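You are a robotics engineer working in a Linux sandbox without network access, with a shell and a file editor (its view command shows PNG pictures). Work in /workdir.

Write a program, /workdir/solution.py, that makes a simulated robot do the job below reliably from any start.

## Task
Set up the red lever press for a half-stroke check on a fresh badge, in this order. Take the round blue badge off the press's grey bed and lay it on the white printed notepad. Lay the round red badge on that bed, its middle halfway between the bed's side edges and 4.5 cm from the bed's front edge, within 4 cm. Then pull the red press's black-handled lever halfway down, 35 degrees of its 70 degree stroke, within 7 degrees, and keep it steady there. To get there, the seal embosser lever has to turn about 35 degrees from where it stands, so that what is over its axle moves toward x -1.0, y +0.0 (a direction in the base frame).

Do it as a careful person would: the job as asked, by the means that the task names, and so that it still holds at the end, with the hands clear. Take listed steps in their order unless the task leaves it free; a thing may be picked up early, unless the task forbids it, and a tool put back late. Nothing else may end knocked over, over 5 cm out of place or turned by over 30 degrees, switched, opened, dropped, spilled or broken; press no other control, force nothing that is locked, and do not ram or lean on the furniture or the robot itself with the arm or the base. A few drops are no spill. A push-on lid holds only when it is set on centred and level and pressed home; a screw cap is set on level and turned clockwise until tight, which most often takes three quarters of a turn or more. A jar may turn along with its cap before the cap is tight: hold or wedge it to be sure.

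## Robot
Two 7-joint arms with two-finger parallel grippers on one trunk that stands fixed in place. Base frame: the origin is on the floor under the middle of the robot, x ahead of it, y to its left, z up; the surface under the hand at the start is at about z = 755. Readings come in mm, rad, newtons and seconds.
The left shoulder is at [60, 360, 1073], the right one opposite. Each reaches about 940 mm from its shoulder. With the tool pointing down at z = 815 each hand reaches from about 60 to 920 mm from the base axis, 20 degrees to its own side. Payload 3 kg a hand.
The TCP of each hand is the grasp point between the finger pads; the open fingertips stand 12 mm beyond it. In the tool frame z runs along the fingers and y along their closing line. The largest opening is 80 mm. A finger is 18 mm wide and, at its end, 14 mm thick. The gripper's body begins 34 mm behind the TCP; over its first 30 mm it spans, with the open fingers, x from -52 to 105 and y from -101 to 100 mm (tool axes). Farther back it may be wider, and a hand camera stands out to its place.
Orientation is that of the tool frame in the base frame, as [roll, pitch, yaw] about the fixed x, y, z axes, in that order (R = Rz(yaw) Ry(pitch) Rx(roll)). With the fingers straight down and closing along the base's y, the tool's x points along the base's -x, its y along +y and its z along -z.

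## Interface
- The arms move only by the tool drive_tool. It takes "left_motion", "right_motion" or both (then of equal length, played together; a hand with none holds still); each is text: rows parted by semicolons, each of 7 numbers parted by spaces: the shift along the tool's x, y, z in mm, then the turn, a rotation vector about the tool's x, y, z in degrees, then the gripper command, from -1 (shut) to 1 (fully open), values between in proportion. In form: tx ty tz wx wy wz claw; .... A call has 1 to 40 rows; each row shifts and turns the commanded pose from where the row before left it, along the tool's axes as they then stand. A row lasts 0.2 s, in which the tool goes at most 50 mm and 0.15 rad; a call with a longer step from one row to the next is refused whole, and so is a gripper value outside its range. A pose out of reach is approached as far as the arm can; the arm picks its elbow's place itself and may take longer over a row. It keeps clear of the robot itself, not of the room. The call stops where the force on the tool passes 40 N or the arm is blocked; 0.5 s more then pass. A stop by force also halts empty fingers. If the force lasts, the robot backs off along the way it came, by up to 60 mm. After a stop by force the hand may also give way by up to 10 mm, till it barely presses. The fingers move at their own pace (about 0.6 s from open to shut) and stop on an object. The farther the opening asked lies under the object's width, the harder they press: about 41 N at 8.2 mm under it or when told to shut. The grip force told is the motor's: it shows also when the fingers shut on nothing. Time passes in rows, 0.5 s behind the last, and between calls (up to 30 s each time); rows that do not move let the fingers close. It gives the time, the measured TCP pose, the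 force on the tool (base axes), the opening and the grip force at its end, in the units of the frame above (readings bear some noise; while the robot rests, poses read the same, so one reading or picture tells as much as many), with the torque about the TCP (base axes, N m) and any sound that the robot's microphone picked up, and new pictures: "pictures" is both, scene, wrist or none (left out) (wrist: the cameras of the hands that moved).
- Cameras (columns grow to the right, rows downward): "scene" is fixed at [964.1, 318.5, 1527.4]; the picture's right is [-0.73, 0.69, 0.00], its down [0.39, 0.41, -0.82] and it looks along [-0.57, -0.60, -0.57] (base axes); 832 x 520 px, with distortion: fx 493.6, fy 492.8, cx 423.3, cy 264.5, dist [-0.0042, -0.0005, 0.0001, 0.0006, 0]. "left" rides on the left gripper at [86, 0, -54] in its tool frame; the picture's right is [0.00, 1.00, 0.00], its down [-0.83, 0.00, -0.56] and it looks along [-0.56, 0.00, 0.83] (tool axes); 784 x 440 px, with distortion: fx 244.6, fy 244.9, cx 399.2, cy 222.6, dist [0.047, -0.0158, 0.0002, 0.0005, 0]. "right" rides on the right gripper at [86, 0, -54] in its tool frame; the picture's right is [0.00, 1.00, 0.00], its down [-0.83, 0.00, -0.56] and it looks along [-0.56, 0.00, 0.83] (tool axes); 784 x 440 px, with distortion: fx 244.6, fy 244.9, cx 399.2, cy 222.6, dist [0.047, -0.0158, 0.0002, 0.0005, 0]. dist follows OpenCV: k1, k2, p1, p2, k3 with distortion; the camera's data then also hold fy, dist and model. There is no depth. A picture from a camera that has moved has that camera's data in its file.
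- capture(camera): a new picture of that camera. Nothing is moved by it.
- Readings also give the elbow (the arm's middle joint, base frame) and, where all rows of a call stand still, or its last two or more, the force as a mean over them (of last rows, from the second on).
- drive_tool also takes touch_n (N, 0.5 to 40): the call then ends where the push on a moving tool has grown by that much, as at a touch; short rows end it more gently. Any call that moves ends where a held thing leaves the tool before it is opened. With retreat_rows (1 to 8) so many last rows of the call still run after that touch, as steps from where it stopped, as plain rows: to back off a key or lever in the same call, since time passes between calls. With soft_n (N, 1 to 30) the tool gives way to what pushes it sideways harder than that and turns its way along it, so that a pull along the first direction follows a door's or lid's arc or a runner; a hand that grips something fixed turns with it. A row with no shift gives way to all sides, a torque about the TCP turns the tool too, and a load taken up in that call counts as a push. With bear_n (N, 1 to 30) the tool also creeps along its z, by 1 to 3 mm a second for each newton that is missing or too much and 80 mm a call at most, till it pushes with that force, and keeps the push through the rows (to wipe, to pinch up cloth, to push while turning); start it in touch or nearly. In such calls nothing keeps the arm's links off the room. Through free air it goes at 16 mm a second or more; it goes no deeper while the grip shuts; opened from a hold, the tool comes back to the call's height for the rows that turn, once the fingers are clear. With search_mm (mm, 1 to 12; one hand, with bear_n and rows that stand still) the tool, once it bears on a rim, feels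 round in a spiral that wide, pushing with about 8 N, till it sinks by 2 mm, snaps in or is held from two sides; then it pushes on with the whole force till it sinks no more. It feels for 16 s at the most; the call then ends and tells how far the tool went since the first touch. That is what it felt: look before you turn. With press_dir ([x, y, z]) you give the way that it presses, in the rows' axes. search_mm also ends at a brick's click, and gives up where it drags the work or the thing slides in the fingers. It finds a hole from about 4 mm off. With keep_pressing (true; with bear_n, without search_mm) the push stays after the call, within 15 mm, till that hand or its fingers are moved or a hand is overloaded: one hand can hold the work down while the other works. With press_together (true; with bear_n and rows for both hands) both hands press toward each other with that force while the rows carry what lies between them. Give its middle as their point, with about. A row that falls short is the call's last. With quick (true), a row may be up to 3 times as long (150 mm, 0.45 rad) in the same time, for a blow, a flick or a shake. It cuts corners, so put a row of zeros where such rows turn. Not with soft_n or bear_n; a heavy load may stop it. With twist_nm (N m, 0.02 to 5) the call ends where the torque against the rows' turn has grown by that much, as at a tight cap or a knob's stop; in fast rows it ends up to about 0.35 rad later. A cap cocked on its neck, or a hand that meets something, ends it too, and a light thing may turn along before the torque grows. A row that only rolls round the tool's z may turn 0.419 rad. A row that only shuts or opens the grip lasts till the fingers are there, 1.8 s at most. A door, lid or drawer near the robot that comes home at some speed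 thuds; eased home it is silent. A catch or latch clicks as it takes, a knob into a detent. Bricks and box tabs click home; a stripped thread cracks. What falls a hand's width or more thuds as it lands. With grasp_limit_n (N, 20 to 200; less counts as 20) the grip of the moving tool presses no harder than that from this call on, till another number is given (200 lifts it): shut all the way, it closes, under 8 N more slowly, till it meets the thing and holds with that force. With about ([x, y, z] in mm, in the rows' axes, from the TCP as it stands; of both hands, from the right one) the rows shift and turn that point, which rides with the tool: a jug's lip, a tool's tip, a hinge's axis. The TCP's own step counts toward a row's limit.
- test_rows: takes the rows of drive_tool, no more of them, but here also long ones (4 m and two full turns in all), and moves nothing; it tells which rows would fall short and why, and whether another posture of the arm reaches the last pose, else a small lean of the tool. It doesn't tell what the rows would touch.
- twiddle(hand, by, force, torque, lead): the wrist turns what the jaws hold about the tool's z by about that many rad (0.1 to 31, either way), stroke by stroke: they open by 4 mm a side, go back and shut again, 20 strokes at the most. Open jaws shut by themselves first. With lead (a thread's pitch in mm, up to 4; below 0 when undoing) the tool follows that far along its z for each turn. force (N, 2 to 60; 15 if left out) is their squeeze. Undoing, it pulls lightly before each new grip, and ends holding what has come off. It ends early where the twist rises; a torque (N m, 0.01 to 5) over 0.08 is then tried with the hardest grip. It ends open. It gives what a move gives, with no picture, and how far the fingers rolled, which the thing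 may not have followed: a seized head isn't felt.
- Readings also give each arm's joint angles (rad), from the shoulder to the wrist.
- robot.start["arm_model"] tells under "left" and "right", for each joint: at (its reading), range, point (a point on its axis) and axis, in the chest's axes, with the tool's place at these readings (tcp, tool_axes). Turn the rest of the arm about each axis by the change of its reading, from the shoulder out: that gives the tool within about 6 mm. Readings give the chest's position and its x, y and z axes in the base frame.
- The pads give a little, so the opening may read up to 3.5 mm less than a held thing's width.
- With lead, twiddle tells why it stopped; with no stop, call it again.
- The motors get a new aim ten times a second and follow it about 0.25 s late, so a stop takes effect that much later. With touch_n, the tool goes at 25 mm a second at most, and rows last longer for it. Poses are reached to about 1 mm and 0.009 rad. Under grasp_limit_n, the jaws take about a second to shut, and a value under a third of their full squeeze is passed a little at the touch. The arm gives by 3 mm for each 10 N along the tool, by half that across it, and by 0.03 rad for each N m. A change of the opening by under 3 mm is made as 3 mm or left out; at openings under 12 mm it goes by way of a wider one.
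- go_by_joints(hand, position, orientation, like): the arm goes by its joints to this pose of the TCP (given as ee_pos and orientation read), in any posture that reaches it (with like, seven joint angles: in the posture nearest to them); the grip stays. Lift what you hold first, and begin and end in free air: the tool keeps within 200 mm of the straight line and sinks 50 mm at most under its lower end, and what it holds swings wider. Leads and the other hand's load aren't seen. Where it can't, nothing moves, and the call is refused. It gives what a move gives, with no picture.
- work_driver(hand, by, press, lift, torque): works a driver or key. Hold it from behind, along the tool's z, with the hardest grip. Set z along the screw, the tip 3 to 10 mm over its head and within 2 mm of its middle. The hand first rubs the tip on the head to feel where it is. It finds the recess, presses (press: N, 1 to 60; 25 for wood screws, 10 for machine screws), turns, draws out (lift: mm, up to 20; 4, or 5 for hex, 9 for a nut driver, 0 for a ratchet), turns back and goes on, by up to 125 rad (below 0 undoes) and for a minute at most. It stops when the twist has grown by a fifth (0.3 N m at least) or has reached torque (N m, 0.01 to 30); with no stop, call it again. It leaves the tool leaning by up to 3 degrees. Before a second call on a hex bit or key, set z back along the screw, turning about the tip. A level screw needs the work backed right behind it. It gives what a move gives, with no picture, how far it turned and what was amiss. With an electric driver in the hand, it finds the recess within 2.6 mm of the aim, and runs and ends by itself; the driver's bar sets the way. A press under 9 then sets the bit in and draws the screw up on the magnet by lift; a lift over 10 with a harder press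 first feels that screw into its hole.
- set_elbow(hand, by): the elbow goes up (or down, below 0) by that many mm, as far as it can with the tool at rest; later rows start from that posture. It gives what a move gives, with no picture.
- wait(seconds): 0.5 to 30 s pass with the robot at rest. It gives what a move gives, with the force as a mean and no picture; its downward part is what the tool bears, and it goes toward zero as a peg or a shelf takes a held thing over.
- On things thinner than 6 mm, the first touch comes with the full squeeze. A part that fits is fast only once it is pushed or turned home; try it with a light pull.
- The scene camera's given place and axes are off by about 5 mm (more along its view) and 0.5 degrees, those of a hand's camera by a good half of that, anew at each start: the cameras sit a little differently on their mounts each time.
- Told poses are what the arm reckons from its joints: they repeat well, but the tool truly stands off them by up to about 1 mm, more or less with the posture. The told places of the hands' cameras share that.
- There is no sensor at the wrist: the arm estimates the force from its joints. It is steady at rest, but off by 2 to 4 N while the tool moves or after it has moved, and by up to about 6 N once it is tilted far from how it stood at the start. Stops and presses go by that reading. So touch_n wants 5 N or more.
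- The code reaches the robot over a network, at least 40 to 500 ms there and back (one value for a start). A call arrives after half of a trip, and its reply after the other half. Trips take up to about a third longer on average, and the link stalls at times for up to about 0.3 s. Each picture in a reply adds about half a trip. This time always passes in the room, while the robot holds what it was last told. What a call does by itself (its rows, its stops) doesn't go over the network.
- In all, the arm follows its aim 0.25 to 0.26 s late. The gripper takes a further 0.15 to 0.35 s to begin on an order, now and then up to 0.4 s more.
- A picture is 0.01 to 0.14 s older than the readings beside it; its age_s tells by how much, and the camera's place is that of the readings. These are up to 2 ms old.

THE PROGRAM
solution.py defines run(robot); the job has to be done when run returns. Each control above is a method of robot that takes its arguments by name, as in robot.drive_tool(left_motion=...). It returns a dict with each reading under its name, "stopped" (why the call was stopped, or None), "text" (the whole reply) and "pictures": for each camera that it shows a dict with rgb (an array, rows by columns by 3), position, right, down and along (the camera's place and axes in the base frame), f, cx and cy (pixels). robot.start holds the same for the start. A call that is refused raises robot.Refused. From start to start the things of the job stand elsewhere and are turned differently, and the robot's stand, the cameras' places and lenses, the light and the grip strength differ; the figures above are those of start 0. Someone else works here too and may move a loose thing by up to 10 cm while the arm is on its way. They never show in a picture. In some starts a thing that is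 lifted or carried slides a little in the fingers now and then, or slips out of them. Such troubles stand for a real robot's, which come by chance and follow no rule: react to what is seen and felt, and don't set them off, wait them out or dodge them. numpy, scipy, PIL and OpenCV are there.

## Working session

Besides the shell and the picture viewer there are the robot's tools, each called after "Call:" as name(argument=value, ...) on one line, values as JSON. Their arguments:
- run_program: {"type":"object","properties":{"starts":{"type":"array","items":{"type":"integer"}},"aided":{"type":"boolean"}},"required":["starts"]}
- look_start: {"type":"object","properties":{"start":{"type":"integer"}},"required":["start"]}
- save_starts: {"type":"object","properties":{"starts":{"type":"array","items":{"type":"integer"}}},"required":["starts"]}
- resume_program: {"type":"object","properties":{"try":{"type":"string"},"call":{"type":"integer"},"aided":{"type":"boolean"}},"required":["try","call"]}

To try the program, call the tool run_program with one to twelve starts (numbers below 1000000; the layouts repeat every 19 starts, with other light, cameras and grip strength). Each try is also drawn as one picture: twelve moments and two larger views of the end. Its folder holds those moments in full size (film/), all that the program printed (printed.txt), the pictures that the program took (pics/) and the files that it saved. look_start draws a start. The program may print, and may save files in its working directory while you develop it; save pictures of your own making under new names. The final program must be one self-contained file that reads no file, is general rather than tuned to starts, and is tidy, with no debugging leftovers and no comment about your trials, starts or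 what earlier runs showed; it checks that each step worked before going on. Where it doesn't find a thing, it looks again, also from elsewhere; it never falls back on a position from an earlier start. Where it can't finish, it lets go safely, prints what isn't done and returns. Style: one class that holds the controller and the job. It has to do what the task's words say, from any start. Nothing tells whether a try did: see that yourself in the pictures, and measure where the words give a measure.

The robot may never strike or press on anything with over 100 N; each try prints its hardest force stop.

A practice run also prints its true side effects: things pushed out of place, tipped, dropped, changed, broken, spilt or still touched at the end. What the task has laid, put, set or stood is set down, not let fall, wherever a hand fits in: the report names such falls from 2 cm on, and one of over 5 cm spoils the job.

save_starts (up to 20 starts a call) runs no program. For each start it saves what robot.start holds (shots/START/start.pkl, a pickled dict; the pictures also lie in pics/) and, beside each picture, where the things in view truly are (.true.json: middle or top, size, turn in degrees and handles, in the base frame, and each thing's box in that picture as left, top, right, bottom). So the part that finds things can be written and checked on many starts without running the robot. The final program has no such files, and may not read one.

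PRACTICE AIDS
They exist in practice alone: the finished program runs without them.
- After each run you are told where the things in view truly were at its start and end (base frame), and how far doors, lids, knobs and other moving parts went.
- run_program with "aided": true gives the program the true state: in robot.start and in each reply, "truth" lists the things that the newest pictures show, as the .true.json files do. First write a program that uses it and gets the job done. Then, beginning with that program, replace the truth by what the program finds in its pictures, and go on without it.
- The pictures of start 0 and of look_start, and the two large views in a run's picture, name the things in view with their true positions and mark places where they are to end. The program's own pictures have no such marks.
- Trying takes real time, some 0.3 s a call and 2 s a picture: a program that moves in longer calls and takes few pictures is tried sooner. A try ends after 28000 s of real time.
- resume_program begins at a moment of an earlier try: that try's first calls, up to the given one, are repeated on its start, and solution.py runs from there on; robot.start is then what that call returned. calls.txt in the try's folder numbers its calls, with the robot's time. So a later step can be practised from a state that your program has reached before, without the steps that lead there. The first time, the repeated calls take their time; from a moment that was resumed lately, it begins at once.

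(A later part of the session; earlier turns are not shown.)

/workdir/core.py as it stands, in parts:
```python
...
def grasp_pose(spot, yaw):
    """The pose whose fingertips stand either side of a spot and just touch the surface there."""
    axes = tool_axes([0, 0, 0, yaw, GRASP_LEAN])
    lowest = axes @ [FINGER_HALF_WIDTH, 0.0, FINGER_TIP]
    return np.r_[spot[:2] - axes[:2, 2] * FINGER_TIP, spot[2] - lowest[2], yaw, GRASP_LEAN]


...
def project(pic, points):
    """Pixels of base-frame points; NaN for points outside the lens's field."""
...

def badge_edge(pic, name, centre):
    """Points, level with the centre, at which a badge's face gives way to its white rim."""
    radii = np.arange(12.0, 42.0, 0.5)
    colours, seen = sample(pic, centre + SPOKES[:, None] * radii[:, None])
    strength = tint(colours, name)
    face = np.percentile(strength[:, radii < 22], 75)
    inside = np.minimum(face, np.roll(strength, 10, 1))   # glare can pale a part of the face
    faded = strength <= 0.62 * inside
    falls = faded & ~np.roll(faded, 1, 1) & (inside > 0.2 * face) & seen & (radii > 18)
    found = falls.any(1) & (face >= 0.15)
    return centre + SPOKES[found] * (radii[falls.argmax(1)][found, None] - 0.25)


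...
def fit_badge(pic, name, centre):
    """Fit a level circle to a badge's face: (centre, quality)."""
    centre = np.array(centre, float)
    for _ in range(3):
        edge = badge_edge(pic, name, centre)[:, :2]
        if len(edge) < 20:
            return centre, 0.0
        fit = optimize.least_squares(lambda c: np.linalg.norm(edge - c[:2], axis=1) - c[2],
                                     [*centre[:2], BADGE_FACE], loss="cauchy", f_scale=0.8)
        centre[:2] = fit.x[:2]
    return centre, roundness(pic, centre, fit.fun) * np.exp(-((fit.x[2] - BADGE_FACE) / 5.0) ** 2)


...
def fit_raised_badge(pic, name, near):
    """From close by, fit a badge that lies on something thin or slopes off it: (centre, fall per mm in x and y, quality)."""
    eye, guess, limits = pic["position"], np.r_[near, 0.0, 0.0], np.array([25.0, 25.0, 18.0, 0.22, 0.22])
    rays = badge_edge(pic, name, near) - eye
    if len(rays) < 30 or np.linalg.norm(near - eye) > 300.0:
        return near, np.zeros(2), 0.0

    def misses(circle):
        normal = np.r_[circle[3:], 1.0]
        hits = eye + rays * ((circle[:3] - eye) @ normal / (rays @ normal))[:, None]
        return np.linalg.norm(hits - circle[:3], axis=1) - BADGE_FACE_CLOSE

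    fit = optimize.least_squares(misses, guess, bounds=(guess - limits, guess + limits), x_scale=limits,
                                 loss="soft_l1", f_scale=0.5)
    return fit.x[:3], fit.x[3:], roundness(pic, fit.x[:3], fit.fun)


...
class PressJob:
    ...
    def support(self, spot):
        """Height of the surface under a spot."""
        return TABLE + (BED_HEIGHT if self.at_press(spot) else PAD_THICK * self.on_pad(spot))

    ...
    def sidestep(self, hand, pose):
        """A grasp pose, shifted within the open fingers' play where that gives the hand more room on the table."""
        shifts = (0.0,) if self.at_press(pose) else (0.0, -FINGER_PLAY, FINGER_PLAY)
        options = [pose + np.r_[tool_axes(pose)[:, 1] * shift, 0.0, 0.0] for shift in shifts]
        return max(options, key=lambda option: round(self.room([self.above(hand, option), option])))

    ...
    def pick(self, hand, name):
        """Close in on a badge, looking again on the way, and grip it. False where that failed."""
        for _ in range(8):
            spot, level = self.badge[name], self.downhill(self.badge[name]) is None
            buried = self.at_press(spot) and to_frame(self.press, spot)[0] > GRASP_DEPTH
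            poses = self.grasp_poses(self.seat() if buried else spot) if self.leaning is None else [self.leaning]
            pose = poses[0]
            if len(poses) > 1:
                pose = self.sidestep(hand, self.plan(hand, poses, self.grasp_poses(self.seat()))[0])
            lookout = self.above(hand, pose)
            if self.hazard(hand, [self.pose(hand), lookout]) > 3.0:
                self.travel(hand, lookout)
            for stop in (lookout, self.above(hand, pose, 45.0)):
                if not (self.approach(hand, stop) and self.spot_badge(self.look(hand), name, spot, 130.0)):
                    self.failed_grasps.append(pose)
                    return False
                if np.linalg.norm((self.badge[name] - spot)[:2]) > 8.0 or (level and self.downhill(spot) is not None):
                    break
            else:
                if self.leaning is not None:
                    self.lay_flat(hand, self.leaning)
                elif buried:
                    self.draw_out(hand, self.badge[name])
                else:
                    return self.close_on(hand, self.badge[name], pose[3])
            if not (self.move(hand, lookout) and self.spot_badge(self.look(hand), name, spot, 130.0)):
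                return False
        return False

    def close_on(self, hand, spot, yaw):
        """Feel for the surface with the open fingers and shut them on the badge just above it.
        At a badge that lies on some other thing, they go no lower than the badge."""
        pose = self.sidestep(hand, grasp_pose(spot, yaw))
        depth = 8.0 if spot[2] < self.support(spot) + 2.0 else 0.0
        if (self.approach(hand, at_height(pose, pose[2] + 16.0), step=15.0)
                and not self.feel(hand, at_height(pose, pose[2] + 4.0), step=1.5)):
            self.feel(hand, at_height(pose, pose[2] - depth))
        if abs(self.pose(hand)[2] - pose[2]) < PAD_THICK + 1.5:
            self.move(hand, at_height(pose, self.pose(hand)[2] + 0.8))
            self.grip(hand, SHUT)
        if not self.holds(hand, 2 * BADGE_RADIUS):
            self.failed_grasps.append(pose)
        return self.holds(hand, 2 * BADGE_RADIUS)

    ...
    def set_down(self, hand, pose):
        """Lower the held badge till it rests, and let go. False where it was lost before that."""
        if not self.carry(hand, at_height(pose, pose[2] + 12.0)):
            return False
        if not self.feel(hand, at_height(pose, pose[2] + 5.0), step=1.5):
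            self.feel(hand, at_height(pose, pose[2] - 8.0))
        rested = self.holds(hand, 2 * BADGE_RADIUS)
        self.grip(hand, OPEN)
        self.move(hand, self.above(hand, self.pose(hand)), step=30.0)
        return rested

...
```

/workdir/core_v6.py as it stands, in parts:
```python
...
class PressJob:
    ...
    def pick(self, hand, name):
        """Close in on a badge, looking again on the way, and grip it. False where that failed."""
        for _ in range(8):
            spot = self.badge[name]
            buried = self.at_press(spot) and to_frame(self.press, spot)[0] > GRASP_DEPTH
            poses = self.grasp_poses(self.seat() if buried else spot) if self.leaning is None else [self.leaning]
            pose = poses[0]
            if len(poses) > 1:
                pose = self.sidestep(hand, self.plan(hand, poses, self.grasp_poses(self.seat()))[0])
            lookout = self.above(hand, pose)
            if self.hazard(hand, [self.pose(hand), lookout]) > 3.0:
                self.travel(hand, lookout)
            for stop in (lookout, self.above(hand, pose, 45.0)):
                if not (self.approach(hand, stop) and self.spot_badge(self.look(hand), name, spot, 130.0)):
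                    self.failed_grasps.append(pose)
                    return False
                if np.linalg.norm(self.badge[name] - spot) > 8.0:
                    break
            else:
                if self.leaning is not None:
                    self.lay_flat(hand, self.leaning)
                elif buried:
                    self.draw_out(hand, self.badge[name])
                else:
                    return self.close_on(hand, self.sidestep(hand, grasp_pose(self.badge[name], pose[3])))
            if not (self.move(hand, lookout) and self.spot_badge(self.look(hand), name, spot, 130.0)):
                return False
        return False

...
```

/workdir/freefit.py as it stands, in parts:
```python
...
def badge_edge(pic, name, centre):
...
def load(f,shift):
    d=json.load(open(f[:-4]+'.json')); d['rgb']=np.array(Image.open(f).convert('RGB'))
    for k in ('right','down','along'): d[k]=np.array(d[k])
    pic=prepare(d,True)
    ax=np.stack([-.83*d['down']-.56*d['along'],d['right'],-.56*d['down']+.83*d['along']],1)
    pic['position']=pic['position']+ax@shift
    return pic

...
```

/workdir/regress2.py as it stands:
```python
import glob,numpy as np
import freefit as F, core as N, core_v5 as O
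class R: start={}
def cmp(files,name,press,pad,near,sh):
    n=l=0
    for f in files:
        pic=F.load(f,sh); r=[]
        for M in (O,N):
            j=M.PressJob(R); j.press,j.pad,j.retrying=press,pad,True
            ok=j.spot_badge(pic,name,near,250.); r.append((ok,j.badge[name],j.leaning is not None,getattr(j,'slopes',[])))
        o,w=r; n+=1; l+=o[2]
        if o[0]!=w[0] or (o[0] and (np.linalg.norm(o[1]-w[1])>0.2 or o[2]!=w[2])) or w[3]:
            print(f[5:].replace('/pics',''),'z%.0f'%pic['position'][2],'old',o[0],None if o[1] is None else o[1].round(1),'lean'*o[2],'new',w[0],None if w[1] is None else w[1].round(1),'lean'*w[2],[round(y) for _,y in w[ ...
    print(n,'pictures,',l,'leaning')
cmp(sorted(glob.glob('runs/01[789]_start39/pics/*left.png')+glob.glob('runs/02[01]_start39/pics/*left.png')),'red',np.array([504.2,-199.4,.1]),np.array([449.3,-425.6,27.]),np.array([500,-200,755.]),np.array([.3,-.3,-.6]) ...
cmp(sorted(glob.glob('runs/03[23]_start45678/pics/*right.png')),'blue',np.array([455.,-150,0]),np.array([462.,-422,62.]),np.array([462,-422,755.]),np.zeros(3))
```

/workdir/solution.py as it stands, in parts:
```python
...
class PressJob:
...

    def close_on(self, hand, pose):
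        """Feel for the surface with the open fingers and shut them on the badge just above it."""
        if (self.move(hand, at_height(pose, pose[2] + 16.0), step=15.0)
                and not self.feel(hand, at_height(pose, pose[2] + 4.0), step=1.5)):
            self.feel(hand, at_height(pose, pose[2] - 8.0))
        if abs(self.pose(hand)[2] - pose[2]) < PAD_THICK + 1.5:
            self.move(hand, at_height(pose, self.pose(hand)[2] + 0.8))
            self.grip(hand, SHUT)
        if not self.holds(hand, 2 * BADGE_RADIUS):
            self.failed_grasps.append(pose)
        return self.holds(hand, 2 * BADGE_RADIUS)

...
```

```bash
cd /workdir && cat > raisedbg.py <<'E'
import sys,cv2,numpy as np
import freefit as F, core as N
tiles=[]
for f,near in (('033_start45678/pics/063',(391,-420)),('033_start45678/pics/065',(391,-420)),('033_start45678/pics/110',(388,-416)),('032_start45678/pics/141',(415,-495)),('032_start45678/pics/174',(418,-492)),('032_start45678/pics/118',(514,-424))):
    pic=F.load('runs/'+f+'_right.png',np.zeros(3))
    c,q=N.fit_badge(pic,'blue',np.r_[near,763.]); m,fall,q2=N.fit_raised_badge(pic,'blue',c)
    e=N.badge_edge(pic,'blue',c); print(f,c.round(1),round(q,2),m.round(1),fall.round(3),round(q2,2),len(e))
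    uv=N.project(pic,c); x,y=uv.round().astype(int); Z=3
    im=cv2.copyMakeBorder(pic['rgb'][...,::-1].copy(),90,90,90,90,0)[y:y+180,x:x+180]; im=cv2.resize(im,None,fx=Z,fy=Z,interpolation=cv2.INTER_CUBIC)
    for p in N.project(pic,e): cv2.circle(im,tuple(((p-[x-90,y-90]+.5)*Z).astype(int).tolist()),2,(0,0,255),-1)
    tiles.append(im)
cv2.imwrite('v/raised.png',np.vstack([np.hstack(tiles[:3]),np.hstack(tiles[3:])]))
E
python3 raisedbg.py; grep TRUTH runs/033_start45678/log.txt | head -8; cat runs/033_start45678/printed.txt | head -20
```

```text
033_start45678/pics/063 [ 389.2 -417.1  763. ] 0.43 [ 391.4 -420.1  767.9] [-0.137  0.072] 1.0 48
033_start45678/pics/065 [ 386.8 -414.6  763. ] 0.33 [ 394.9 -425.6  772.4] [-0.111  0.048] 0.9 48
033_start45678/pics/110 [ 383.5 -411.4  763. ] 0.44 [ 391.5 -421.2  771.6] [-0.102  0.046] 0.83 48
032_start45678/pics/141 [ 418.4 -489.   763. ] 0.56 [ 418.6 -484.1  760.3] [-0.106  0.109] 0.56 40
032_start45678/pics/174 [ 417.9 -494.4  763. ] 0.47 [ 418.  -493.   765.5] [-0.058 -0.145] 1.0 48
032_start45678/pics/118 [ 518.3 -425.4  763. ] 0.83 [ 511.1 -423.4  768.1] [0.016 0.003] 1.0 48
  TRUTH blue badge blank [496.0, -150.0, 799.0] tilt 0
  TRUTH pad of statements [462.0, -422.0, 758.0] tilt 0
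  TRUTH red badge blank [389.0, 187.0, 759.0] tilt 0
  TRUTH blue badge blank [392.0, -420.0, 811.0] tilt 0
  TRUTH blue badge blank [391.0, -419.0, 763.0] tilt 8
  TRUTH blue badge blank [391.0, -418.0, 763.0] tilt 8
  TRUTH blue badge blank [390.0, -417.0, 763.0] tilt 8
  TRUTH blue badge blank [389.0, -417.0, 763.0] tilt 7
(-30, 62) [([-31.0, 64.0, 8.0], 8)]
   seen [-29.  63.   0.] False pad [ 458. -423.   63.]
   pick failed [([-27.0, 61.0, 8.0], 8)] [ 398.  -430.3  812.1  135.1   15.1]
   seen [-29.  64.   0.] False pad [ 458. -423.   63.]
   picked [([-25.0, 64.0, 8.0], 8)] [ 389.6 -416.4  775.3  134.8   14.9]
(80, 10) [([-25.0, 66.0, 8.0], 7)]
   seen [-25.  68.   0.] False pad [ 457. -425.   63.]
   pick failed [([-23.0, 66.0, 8.0], 7)] [ 394.4 -426.4  812.4  135.4   15.2]
   seen [-25.  68.   0.] False pad [ 457. -425.   63.]
   picked [([-24.0, 68.0, 7.0], 7)] [ 390.9 -420.6  775.6  135.    15. ]
(-72, 0) [([-26.0, 68.0, 7.0], 7)]
   seen [-29.  70.   0.] False pad [ 457. -425.   63.]
   picked [([-26.0, 67.0, 8.0], 7)] [ 382.9 -415.6  770.   134.7   15. ]
(-76, 54) [([-81.0, 45.0, 8.0], 8)]
   seen [-84.  47.   0.] False pad [ 457. -425.   63.]
   picked [([-79.0, 45.0, 8.0], 8)] [ 381.4 -470.8  776.  -105.    14.8]
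(60, 70) [([59.0, 69.0, 7.0], 7)]
   seen [56. 72.  0.] False pad [ 457. -425.   63.]
   picked [([60.0, 69.0, 7.0], 7)] [ 418.1 -334.8  770.1  -44.6   14.6]
(110, 40) [([107.0, 35.0, 4.0], 0)]
```

View /workdir/v/raised.png

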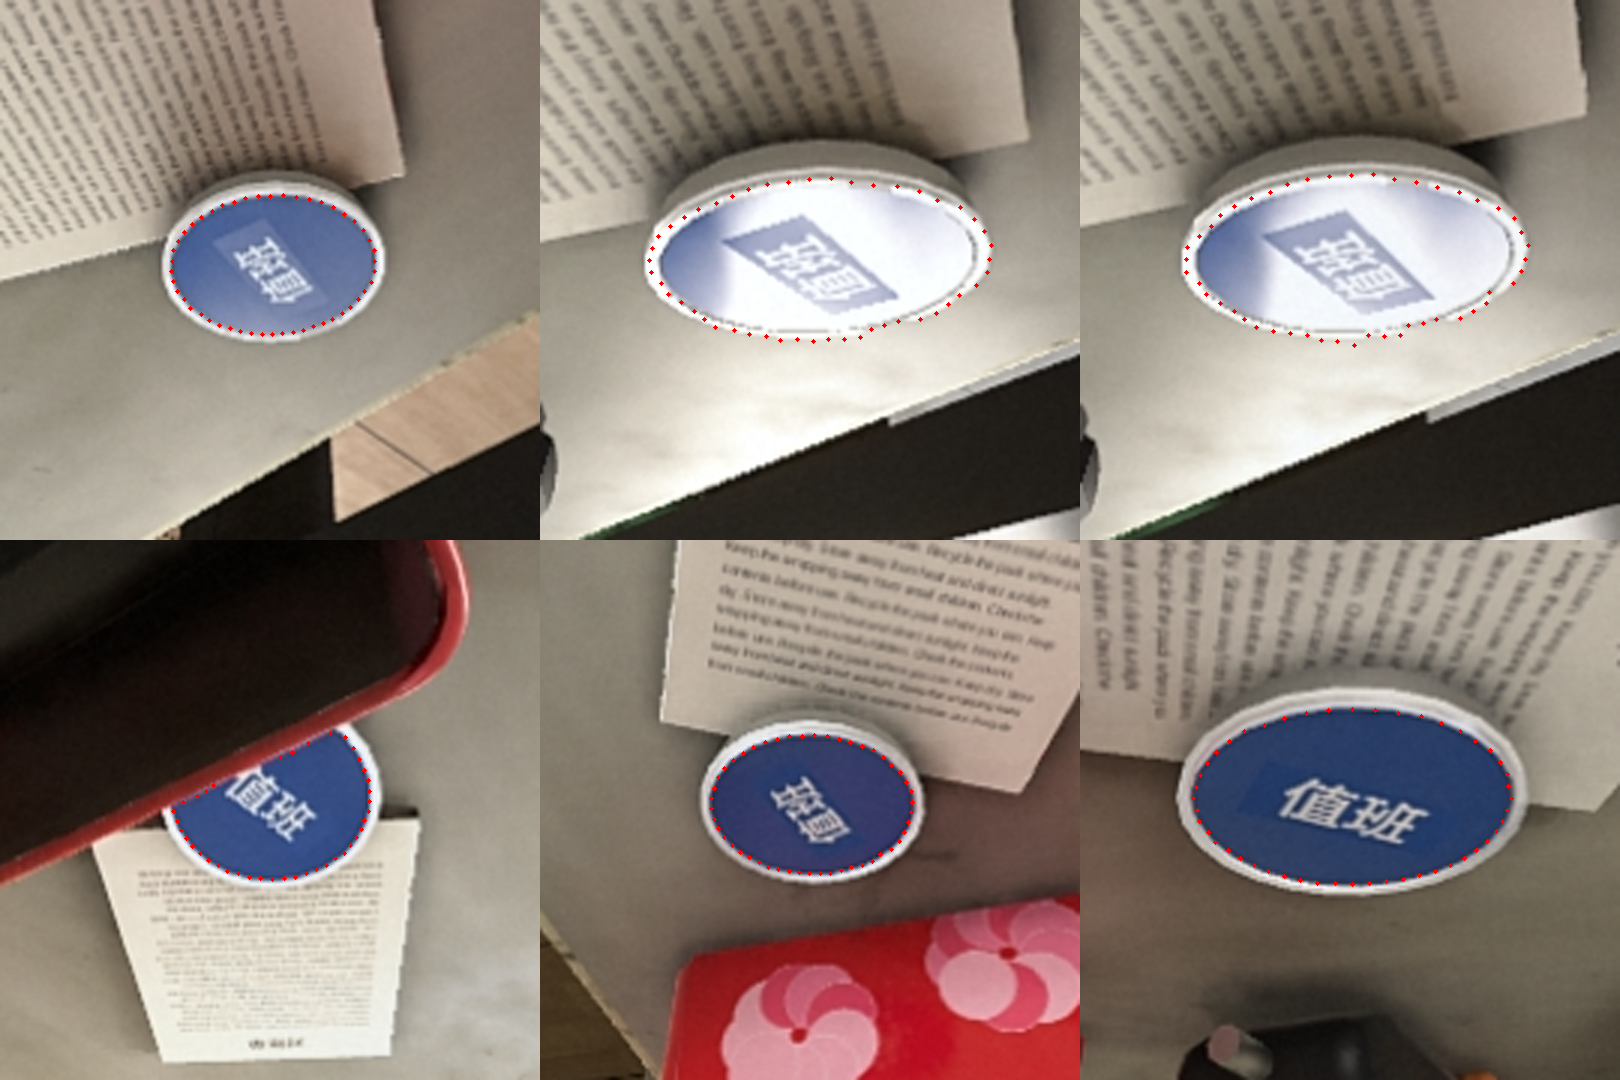

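```bash
cd /workdir && python3 - <<'E'
s=open('core.py').read()
def rep(a,b):
    global s
    assert s.count(a)==1,(s.count(a),a)
    s=s.replace(a,b)
rep("def badge_edge(pic, name, centre):","def badge_edge(pic, name, centre, least_tint=0.0):")
rep("(inside > 0.2 * face) & seen","(inside > max(0.2 * face, least_tint)) & seen")
rep("""    rays = badge_edge(pic, name, near) - eye
""","""    rays = badge_edge(pic, name, near, least_tint=0.25) - eye   # in glare the face seems wider, and so higher
""")
rep('''loss="soft_l1", f_scale=0.5)''','''loss="cauchy", f_scale=0.8)''')
rep("""                    return self.close_on(hand, self.badge[name], pose[3])
""","""                    return self.close_on(hand, self.sidestep(hand, grasp_pose(self.badge[name], pose[3])))
""")
rep('''    def close_on(self, hand, spot, yaw):
        """Feel for the surface with the open fingers and shut them on the badge just above it.
        At a badge that lies on some other thing, they go no lower than the badge."""
        pose = self.sidestep(hand, grasp_pose(spot, yaw))
        depth = 8.0 if spot[2] < self.support(spot) + 2.0 else 0.0
''','''    def close_on(self, hand, pose):
        """Feel for the surface with the open fingers and shut them on the badge just above it."""
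''')
rep("pose[2] - depth))","pose[2] - 8.0))")
open('core.py','w').write(s)
E
python3 raisedbg.py; python3 regress2.py | grep -v "z12[0-9][0-9]"; python3 regress.py | tail -34
```

```text
033_start45678/pics/063 [ 389.2 -417.1  763. ] 0.43 [ 391.4 -420.1  767.9] [-0.137  0.072] 1.0 48
033_start45678/pics/065 [ 386.8 -414.6  763. ] 0.33 [ 386.8 -414.6  763. ] [0. 0.] 0.0 48
033_start45678/pics/110 [ 383.5 -411.4  763. ] 0.44 [ 383.5 -411.4  763. ] [0. 0.] 0.0 48
032_start45678/pics/141 [ 418.4 -489.   763. ] 0.56 [ 416.6 -492.   764.3] [-0.067 -0.075] 0.69 40
032_start45678/pics/174 [ 417.9 -494.4  763. ] 0.47 [ 418.  -493.   765.5] [-0.058 -0.145] 1.0 48
032_start45678/pics/118 [ 518.3 -425.4  763. ] 0.83 [ 511.1 -423.4  768.1] [0.016 0.003] 1.0 48
83 pictures, 31 leaning
032_start45678/058_right.png z923 old True [ 392.2 -421.1  755. ]  new True [ 391.7 -420.7  759.3]  [153]
032_start45678/060_right.png z842 old True [ 391.5 -421.9  755. ]  new True [ 388.4 -414.2  755. ]  []
032_start45678/086_right.png z924 old True [ 397.4 -407.   755. ]  new True [ 397.  -406.5  759.2]  [153]
032_start45678/088_right.png z841 old True [ 397.8 -408.7  755. ]  new False None  []
032_start45678/118_right.png z841 old True [ 518.3 -425.3  755. ]  new True [ 511.  -423.3  760.2]  []
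032_start45678/141_right.png z923 old True [ 415.3 -494.7  755. ]  new True [ 416.5 -492.   756.5]  [-134]
032_start45678/157_right.png z923 old True [ 415.4 -494.9  755. ]  new True [ 416.6 -492.4  756. ]  [-130]
032_start45678/174_right.png z926 old True [ 418.3 -490.9  755. ]  new True [ 418.  -493.   757.6]  [-110]
032_start45678/192_right.png z924 old True [ 415.3 -494.8  755. ]  new True [ 416.6 -491.5  755.7]  [-139]
033_start45678/063_right.png z924 old True [ 391.4 -420.3  755. ]  new True [ 391.3 -420.2  759.8]  [154]
033_start45678/080_right.png z924 old True [ 391.4 -420.4  755. ]  new True [ 391.  -420.   759.4]  [154]
033_start45678/108_right.png z924 old True [ 388.4 -416.5  755. ]  new True [ 388.  -416.   759.2]  [154]
033_start45678/110_right.png z841 old True [ 388.9 -418.6  755. ]  new False None  []
033_start45678/124_right.png z923 old True [ 388.7 -416.6  755. ]  new True [ 388.4 -416.3  759.4]  [153]
033_start45678/126_right.png z841 old True [ 388.8 -418.4  755. ]  new False None  []
033_start45678/150_right.png z924 old True [ 385.  -418.8  755. ]  new True [ 384.2 -418.   758.7]  [154]
033_start45678/152_right.png z842 old True [ 385.5 -421.1  755. ]  new True [ 381.  -412.9  755. ]  []
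033_start45678/176_right.png z953 old True [ 380.1 -474.1  755. ]  new True [ 380.  -475.1  757.6]  [-111]
033_start45678/178_right.png z851 old True [ 381.3 -473.1  755. ]  new True [ 381.1 -475.2  758.4]  [-112]
033_start45678/200_right.png z953 old True [ 419.6 -337.9  755. ]  new True [ 420.  -338.2  758.8]  [149]
033_start45678/202_right.png z853 old True [ 419.9 -337.2  755. ]  new True [ 420.6 -337.6  758.4]  [148]
033_start45678/275_right.png z924 old True [ 518.4 -444.1  755. ]  new True [ 520.6 -446.1  756.6]  [-28]
033_start45678/277_right.png z841 old True [ 518.3 -442.8  755. ]  new True [ 520.9 -445.1  758.4]  [-27]
109 pictures, 0 leaning
044_start5734/092_left.png red old True [582.4  71.5 755. ]  new True [577.7  74.3 761.5]  []
044_start5734/095_left.png red old True [585.4  69.3 755. ]  new True [577.7  73.9 761.1]  []
044_start5734/097_left.png red old True [582.2  71.9 755. ]  new True [577.7  74.6 761.3]  []
044_start5734/100_left.png red old True [582.   71.8 755. ]  new True [577.6  74.3 761.3]  []
044_start5734/103_left.png red old True [585.   69.9 755. ]  new True [577.9  74.  760.9]  []
044_start5734/120_left.png red old True [582.6  72.5 755. ]  new True [577.9  75.3 761.6]  []
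044_start5734/122_left.png red old True [585.9  70.  755. ]  new True [578.4  74.6 760.9]  []
044_start5734/125_left.png red old True [582.6  72.7 755. ]  new True [578.1  75.4 761.4]  []
044_start5734/128_left.png red old True [582.4  72.7 755. ]  new True [577.8  75.4 761.7]  []
044_start5734/130_left.png red old True [585.9  70.7 755. ]  new True [578.3  75.  761.2]  []
044_start5734/147_left.png red old True [542.8  46.9 755. ]  new True [539.9  47.3 758.6]  [-78]
044_start5734/150_left.png red old False None  new True [539.6  46.8 759.1]  [-82]
044_start5734/158_left.png red old True [542.   45.6 755. ]  new True [539.9  47.3 758.6]  [-81]
044_start5734/160_left.png red old False None  new True [539.5  46.8 759.1]  [-85]
044_start5734/168_left.png red old True [542.6  48.3 755. ]  new True [539.2  47.  759.5]  [-73]
044_start5734/170_left.png red old False None  new True [539.5  46.6 759.6]  [-78]
044_start5734/178_left.png red old True [541.   44.7 755. ]  new True [540.2  46.7 758.2]  [-86]
044_start5734/180_left.png red old False None  new True [539.9  46.4 759. ]  [-88]
044_start5734/188_left.png red old True [541.6  49.7 755. ]  new True [539.3  46.8 759.1]  [-71]
044_start5734/190_left.png red old False None  new True [539.4  46.8 759.3]  [-80]
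044_start5734/198_left.png red old True [539.7  44.7 755. ]  new True [540.2  46.2 757.6]  [-89]
044_start5734/200_left.png red old False None  new True [539.6  46.  758.6]  [-90]
044_start5734/209_left.png red old True [543.2  47.  755. ]  new True [539.7  47.3 759.2]  [-77]
044_start5734/211_left.png red old False None  new True [539.9  46.8 758.9]  [-82]
044_start5734/219_left.png red old True [538.   44.9 755. ]  new True [539.4  45.9 757.3]  [-92]
044_start5734/221_left.png red old False None  new True [539.1  45.7 758.4]  [-93]
044_start5734/229_left.png red old True [542.   45.8 755. ]  new True [540.   47.1 758.3]  [-81]
044_start5734/231_left.png red old False None  new True [539.7  46.7 759.2]  [-85]
044_start5846/047_right.png blue old True [ 506.5 -323.7  755. ]  new True [ 507.6 -323.6  755. ]  []
044_start5846/049_right.png blue old True [ 506.9 -323.5  755. ]  new True [ 507.6 -323.8  755. ]  []
044_start5846/054_right.png blue old True [ 506.3 -323.1  755. ]  new True [ 507.5 -322.4  758.7]  [33]
044_start5846/056_right.png blue old True [ 505.  -323.4  755. ]  new True [ 507.2 -322.1  759.1]  [36]
906 looks, 32 differ
```

```bash
cd /workdir && ls && md5sum solution.py core*.py && wc -l core.py && cat shim.py
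```

```text
brief.py
core.py
core_v1.py
core_v2.py
core_v3.py
core_v4.py
core_v5.py
core_v6.py
costs.py
droptest.txt
ev1.py
ev2.py
ev3.py
explore1.py
freefit.py
freestat.pkl
freestat.py
geo.py
kin.py
leandbg.py
leantest.py
mont.py
offplan.py
paddrop.txt
pics
raisedbg.py
regress.py
regress2.py
room.py
runs
seam.py
seam2.py
shim.py
shim_plan.py
shots
sim.py
sim2.py
solution.py
start0
sw.py
tiltdbg.py
v
valbadge.pkl
valbadge.py
valpad.py
valpad2.py
vis.py
6ea7c484b39dbc4fbba7ce32dea69427  solution.py
970c5717fac0b62eb32246716fae2757  core.py
97bda15afed689a0ef3c8780e4e35876  core_v1.py
999c7c46210157dea1dd4cb1b1c08ec6  core_v2.py
e44f2a71c681f1b7f4bfcbe47171d5f9  core_v3.py
ac61adf652e97ec170e5ee9961488c25  core_v4.py
6ea7c484b39dbc4fbba7ce32dea69427  core_v5.py
6ffaa32b0311e0665c69c106053d0191  core_v6.py
988 core.py


_LOG = []
def _wrap():
    import functools, time
    def fmt(v):
        if isinstance(v, dict): return '{..}'
        if isinstance(v, np.ndarray): return str(np.round(v, 1).tolist()) if v.size < 7 else f'arr{v.shape}'
        if isinstance(v, (float, np.floating)): return f'{v:.2f}'
        if isinstance(v, (list, tuple)): return '(' + ','.join(fmt(x) for x in (v if len(v) < 5 else [v[0], '..', v[-1]])) + ')'
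        if callable(v): return 'fn'
        return str(v)
    g = globals()
    for n in ('fit_pad', 'fit_press', 'fit_lever', 'camera_shift'):
        def mk(f, n=n):
            def w(*a, **k):
                t = time.process_time(); r = f(*a, **k); _LOG.append(f'    {n} -> {fmt(r)} cpu {time.process_time()-t:.1f}'); return r
            return w
        g[n] = mk(g[n])
    for n in ('spot_badge', 'plan', 'draw_out', 'pick', 'close_on', 'set_down', 'lies_right', 'pull', 'search', 'in_reach', 'look'):
        def mk(f, n=n):
            def w(self, *a, **k):
                t = time.process_time(); r = f(self, *a, **k)
                extra = fmt(self.badge[a[1]]) if n == 'spot_badge' else ''
                if n == 'plan': a = a[:1]; r_ = ' '.join(str(np.round(p[[0, 1, 3]]).astype(int).tolist()) for p in r)
                else: r_ = r
                _LOG.append(f'  {n}{fmt(a if n != "in_reach" else a[1][-1])} -> {fmt(r_)} {extra} cpu {time.process_time()-t:.1f}'); return r
            return w
        setattr(PressJob, n, mk(getattr(PressJob, n)))
    class Spy:
        def __init__(s, r): s._r = r; s.start = r.start; s.Refused = r.Refused; s.n = 0; s.T = {}
        def __getattr__(s, n):
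            f = getattr(s._r, n)
            def w(**k):
                s.n += 1; r = f(**k)
                if n == 'drive_tool':
                    h = 'left' if 'left_motion' in k else 'right'
                    _LOG.append(f"#{s.n} t{r['clock']} {h[0]} n{k[h+'_motion'].count(';')+1} {[x for x in k if 'motion' not in x]} p{r[h+'_ee_pos']} F{r[h+'_force']} w{r[h+'_gripper_width']} q{np.round(r[h+'_joint angles'],2).tolist()} {'STOP '+r['stopped'][:110] if r['stopped'] else ''}")
                if n == 'go_by_joints':
                    h = k['hand']; _LOG.append(f"#{s.n} t{r['clock']} {h[0]} n0 ['joints'] p{r[h+'_ee_pos']} F{r[h+'_force']} w{r[h+'_gripper_width']} q{np.round(r[h+'_joint angles'],2).tolist()} {'STOP '+r['stopped'][:110] if r['stopped'] else ''}")
                if n == 'test_rows' and 'every row' not in r['text']: _LOG.append('  TEST ' + r['text'][:300])
                if n == 'capture': _LOG.append(f"#{s.n} capture {k['camera']}")
                for t in r.get('truth') or []:
                    if t['name'] in ('blue badge blank', 'red badge blank', 'pad of statements') and s.T.get(t['name']) != (t['centre'], t['tilt']):
                        s.T[t['name']] = (t['centre'], t['tilt']); _LOG.append(f"  TRUTH {t['name']} {t['centre']} tilt {t['tilt']}")
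                return r
            return w
    return Spy
_Spy = _wrap()
def run(robot):
    try:
        PressJob(_Spy(robot)).run()
    finally:
        open('log.txt', 'w').write('\n'.join(_LOG) + '\n')
```

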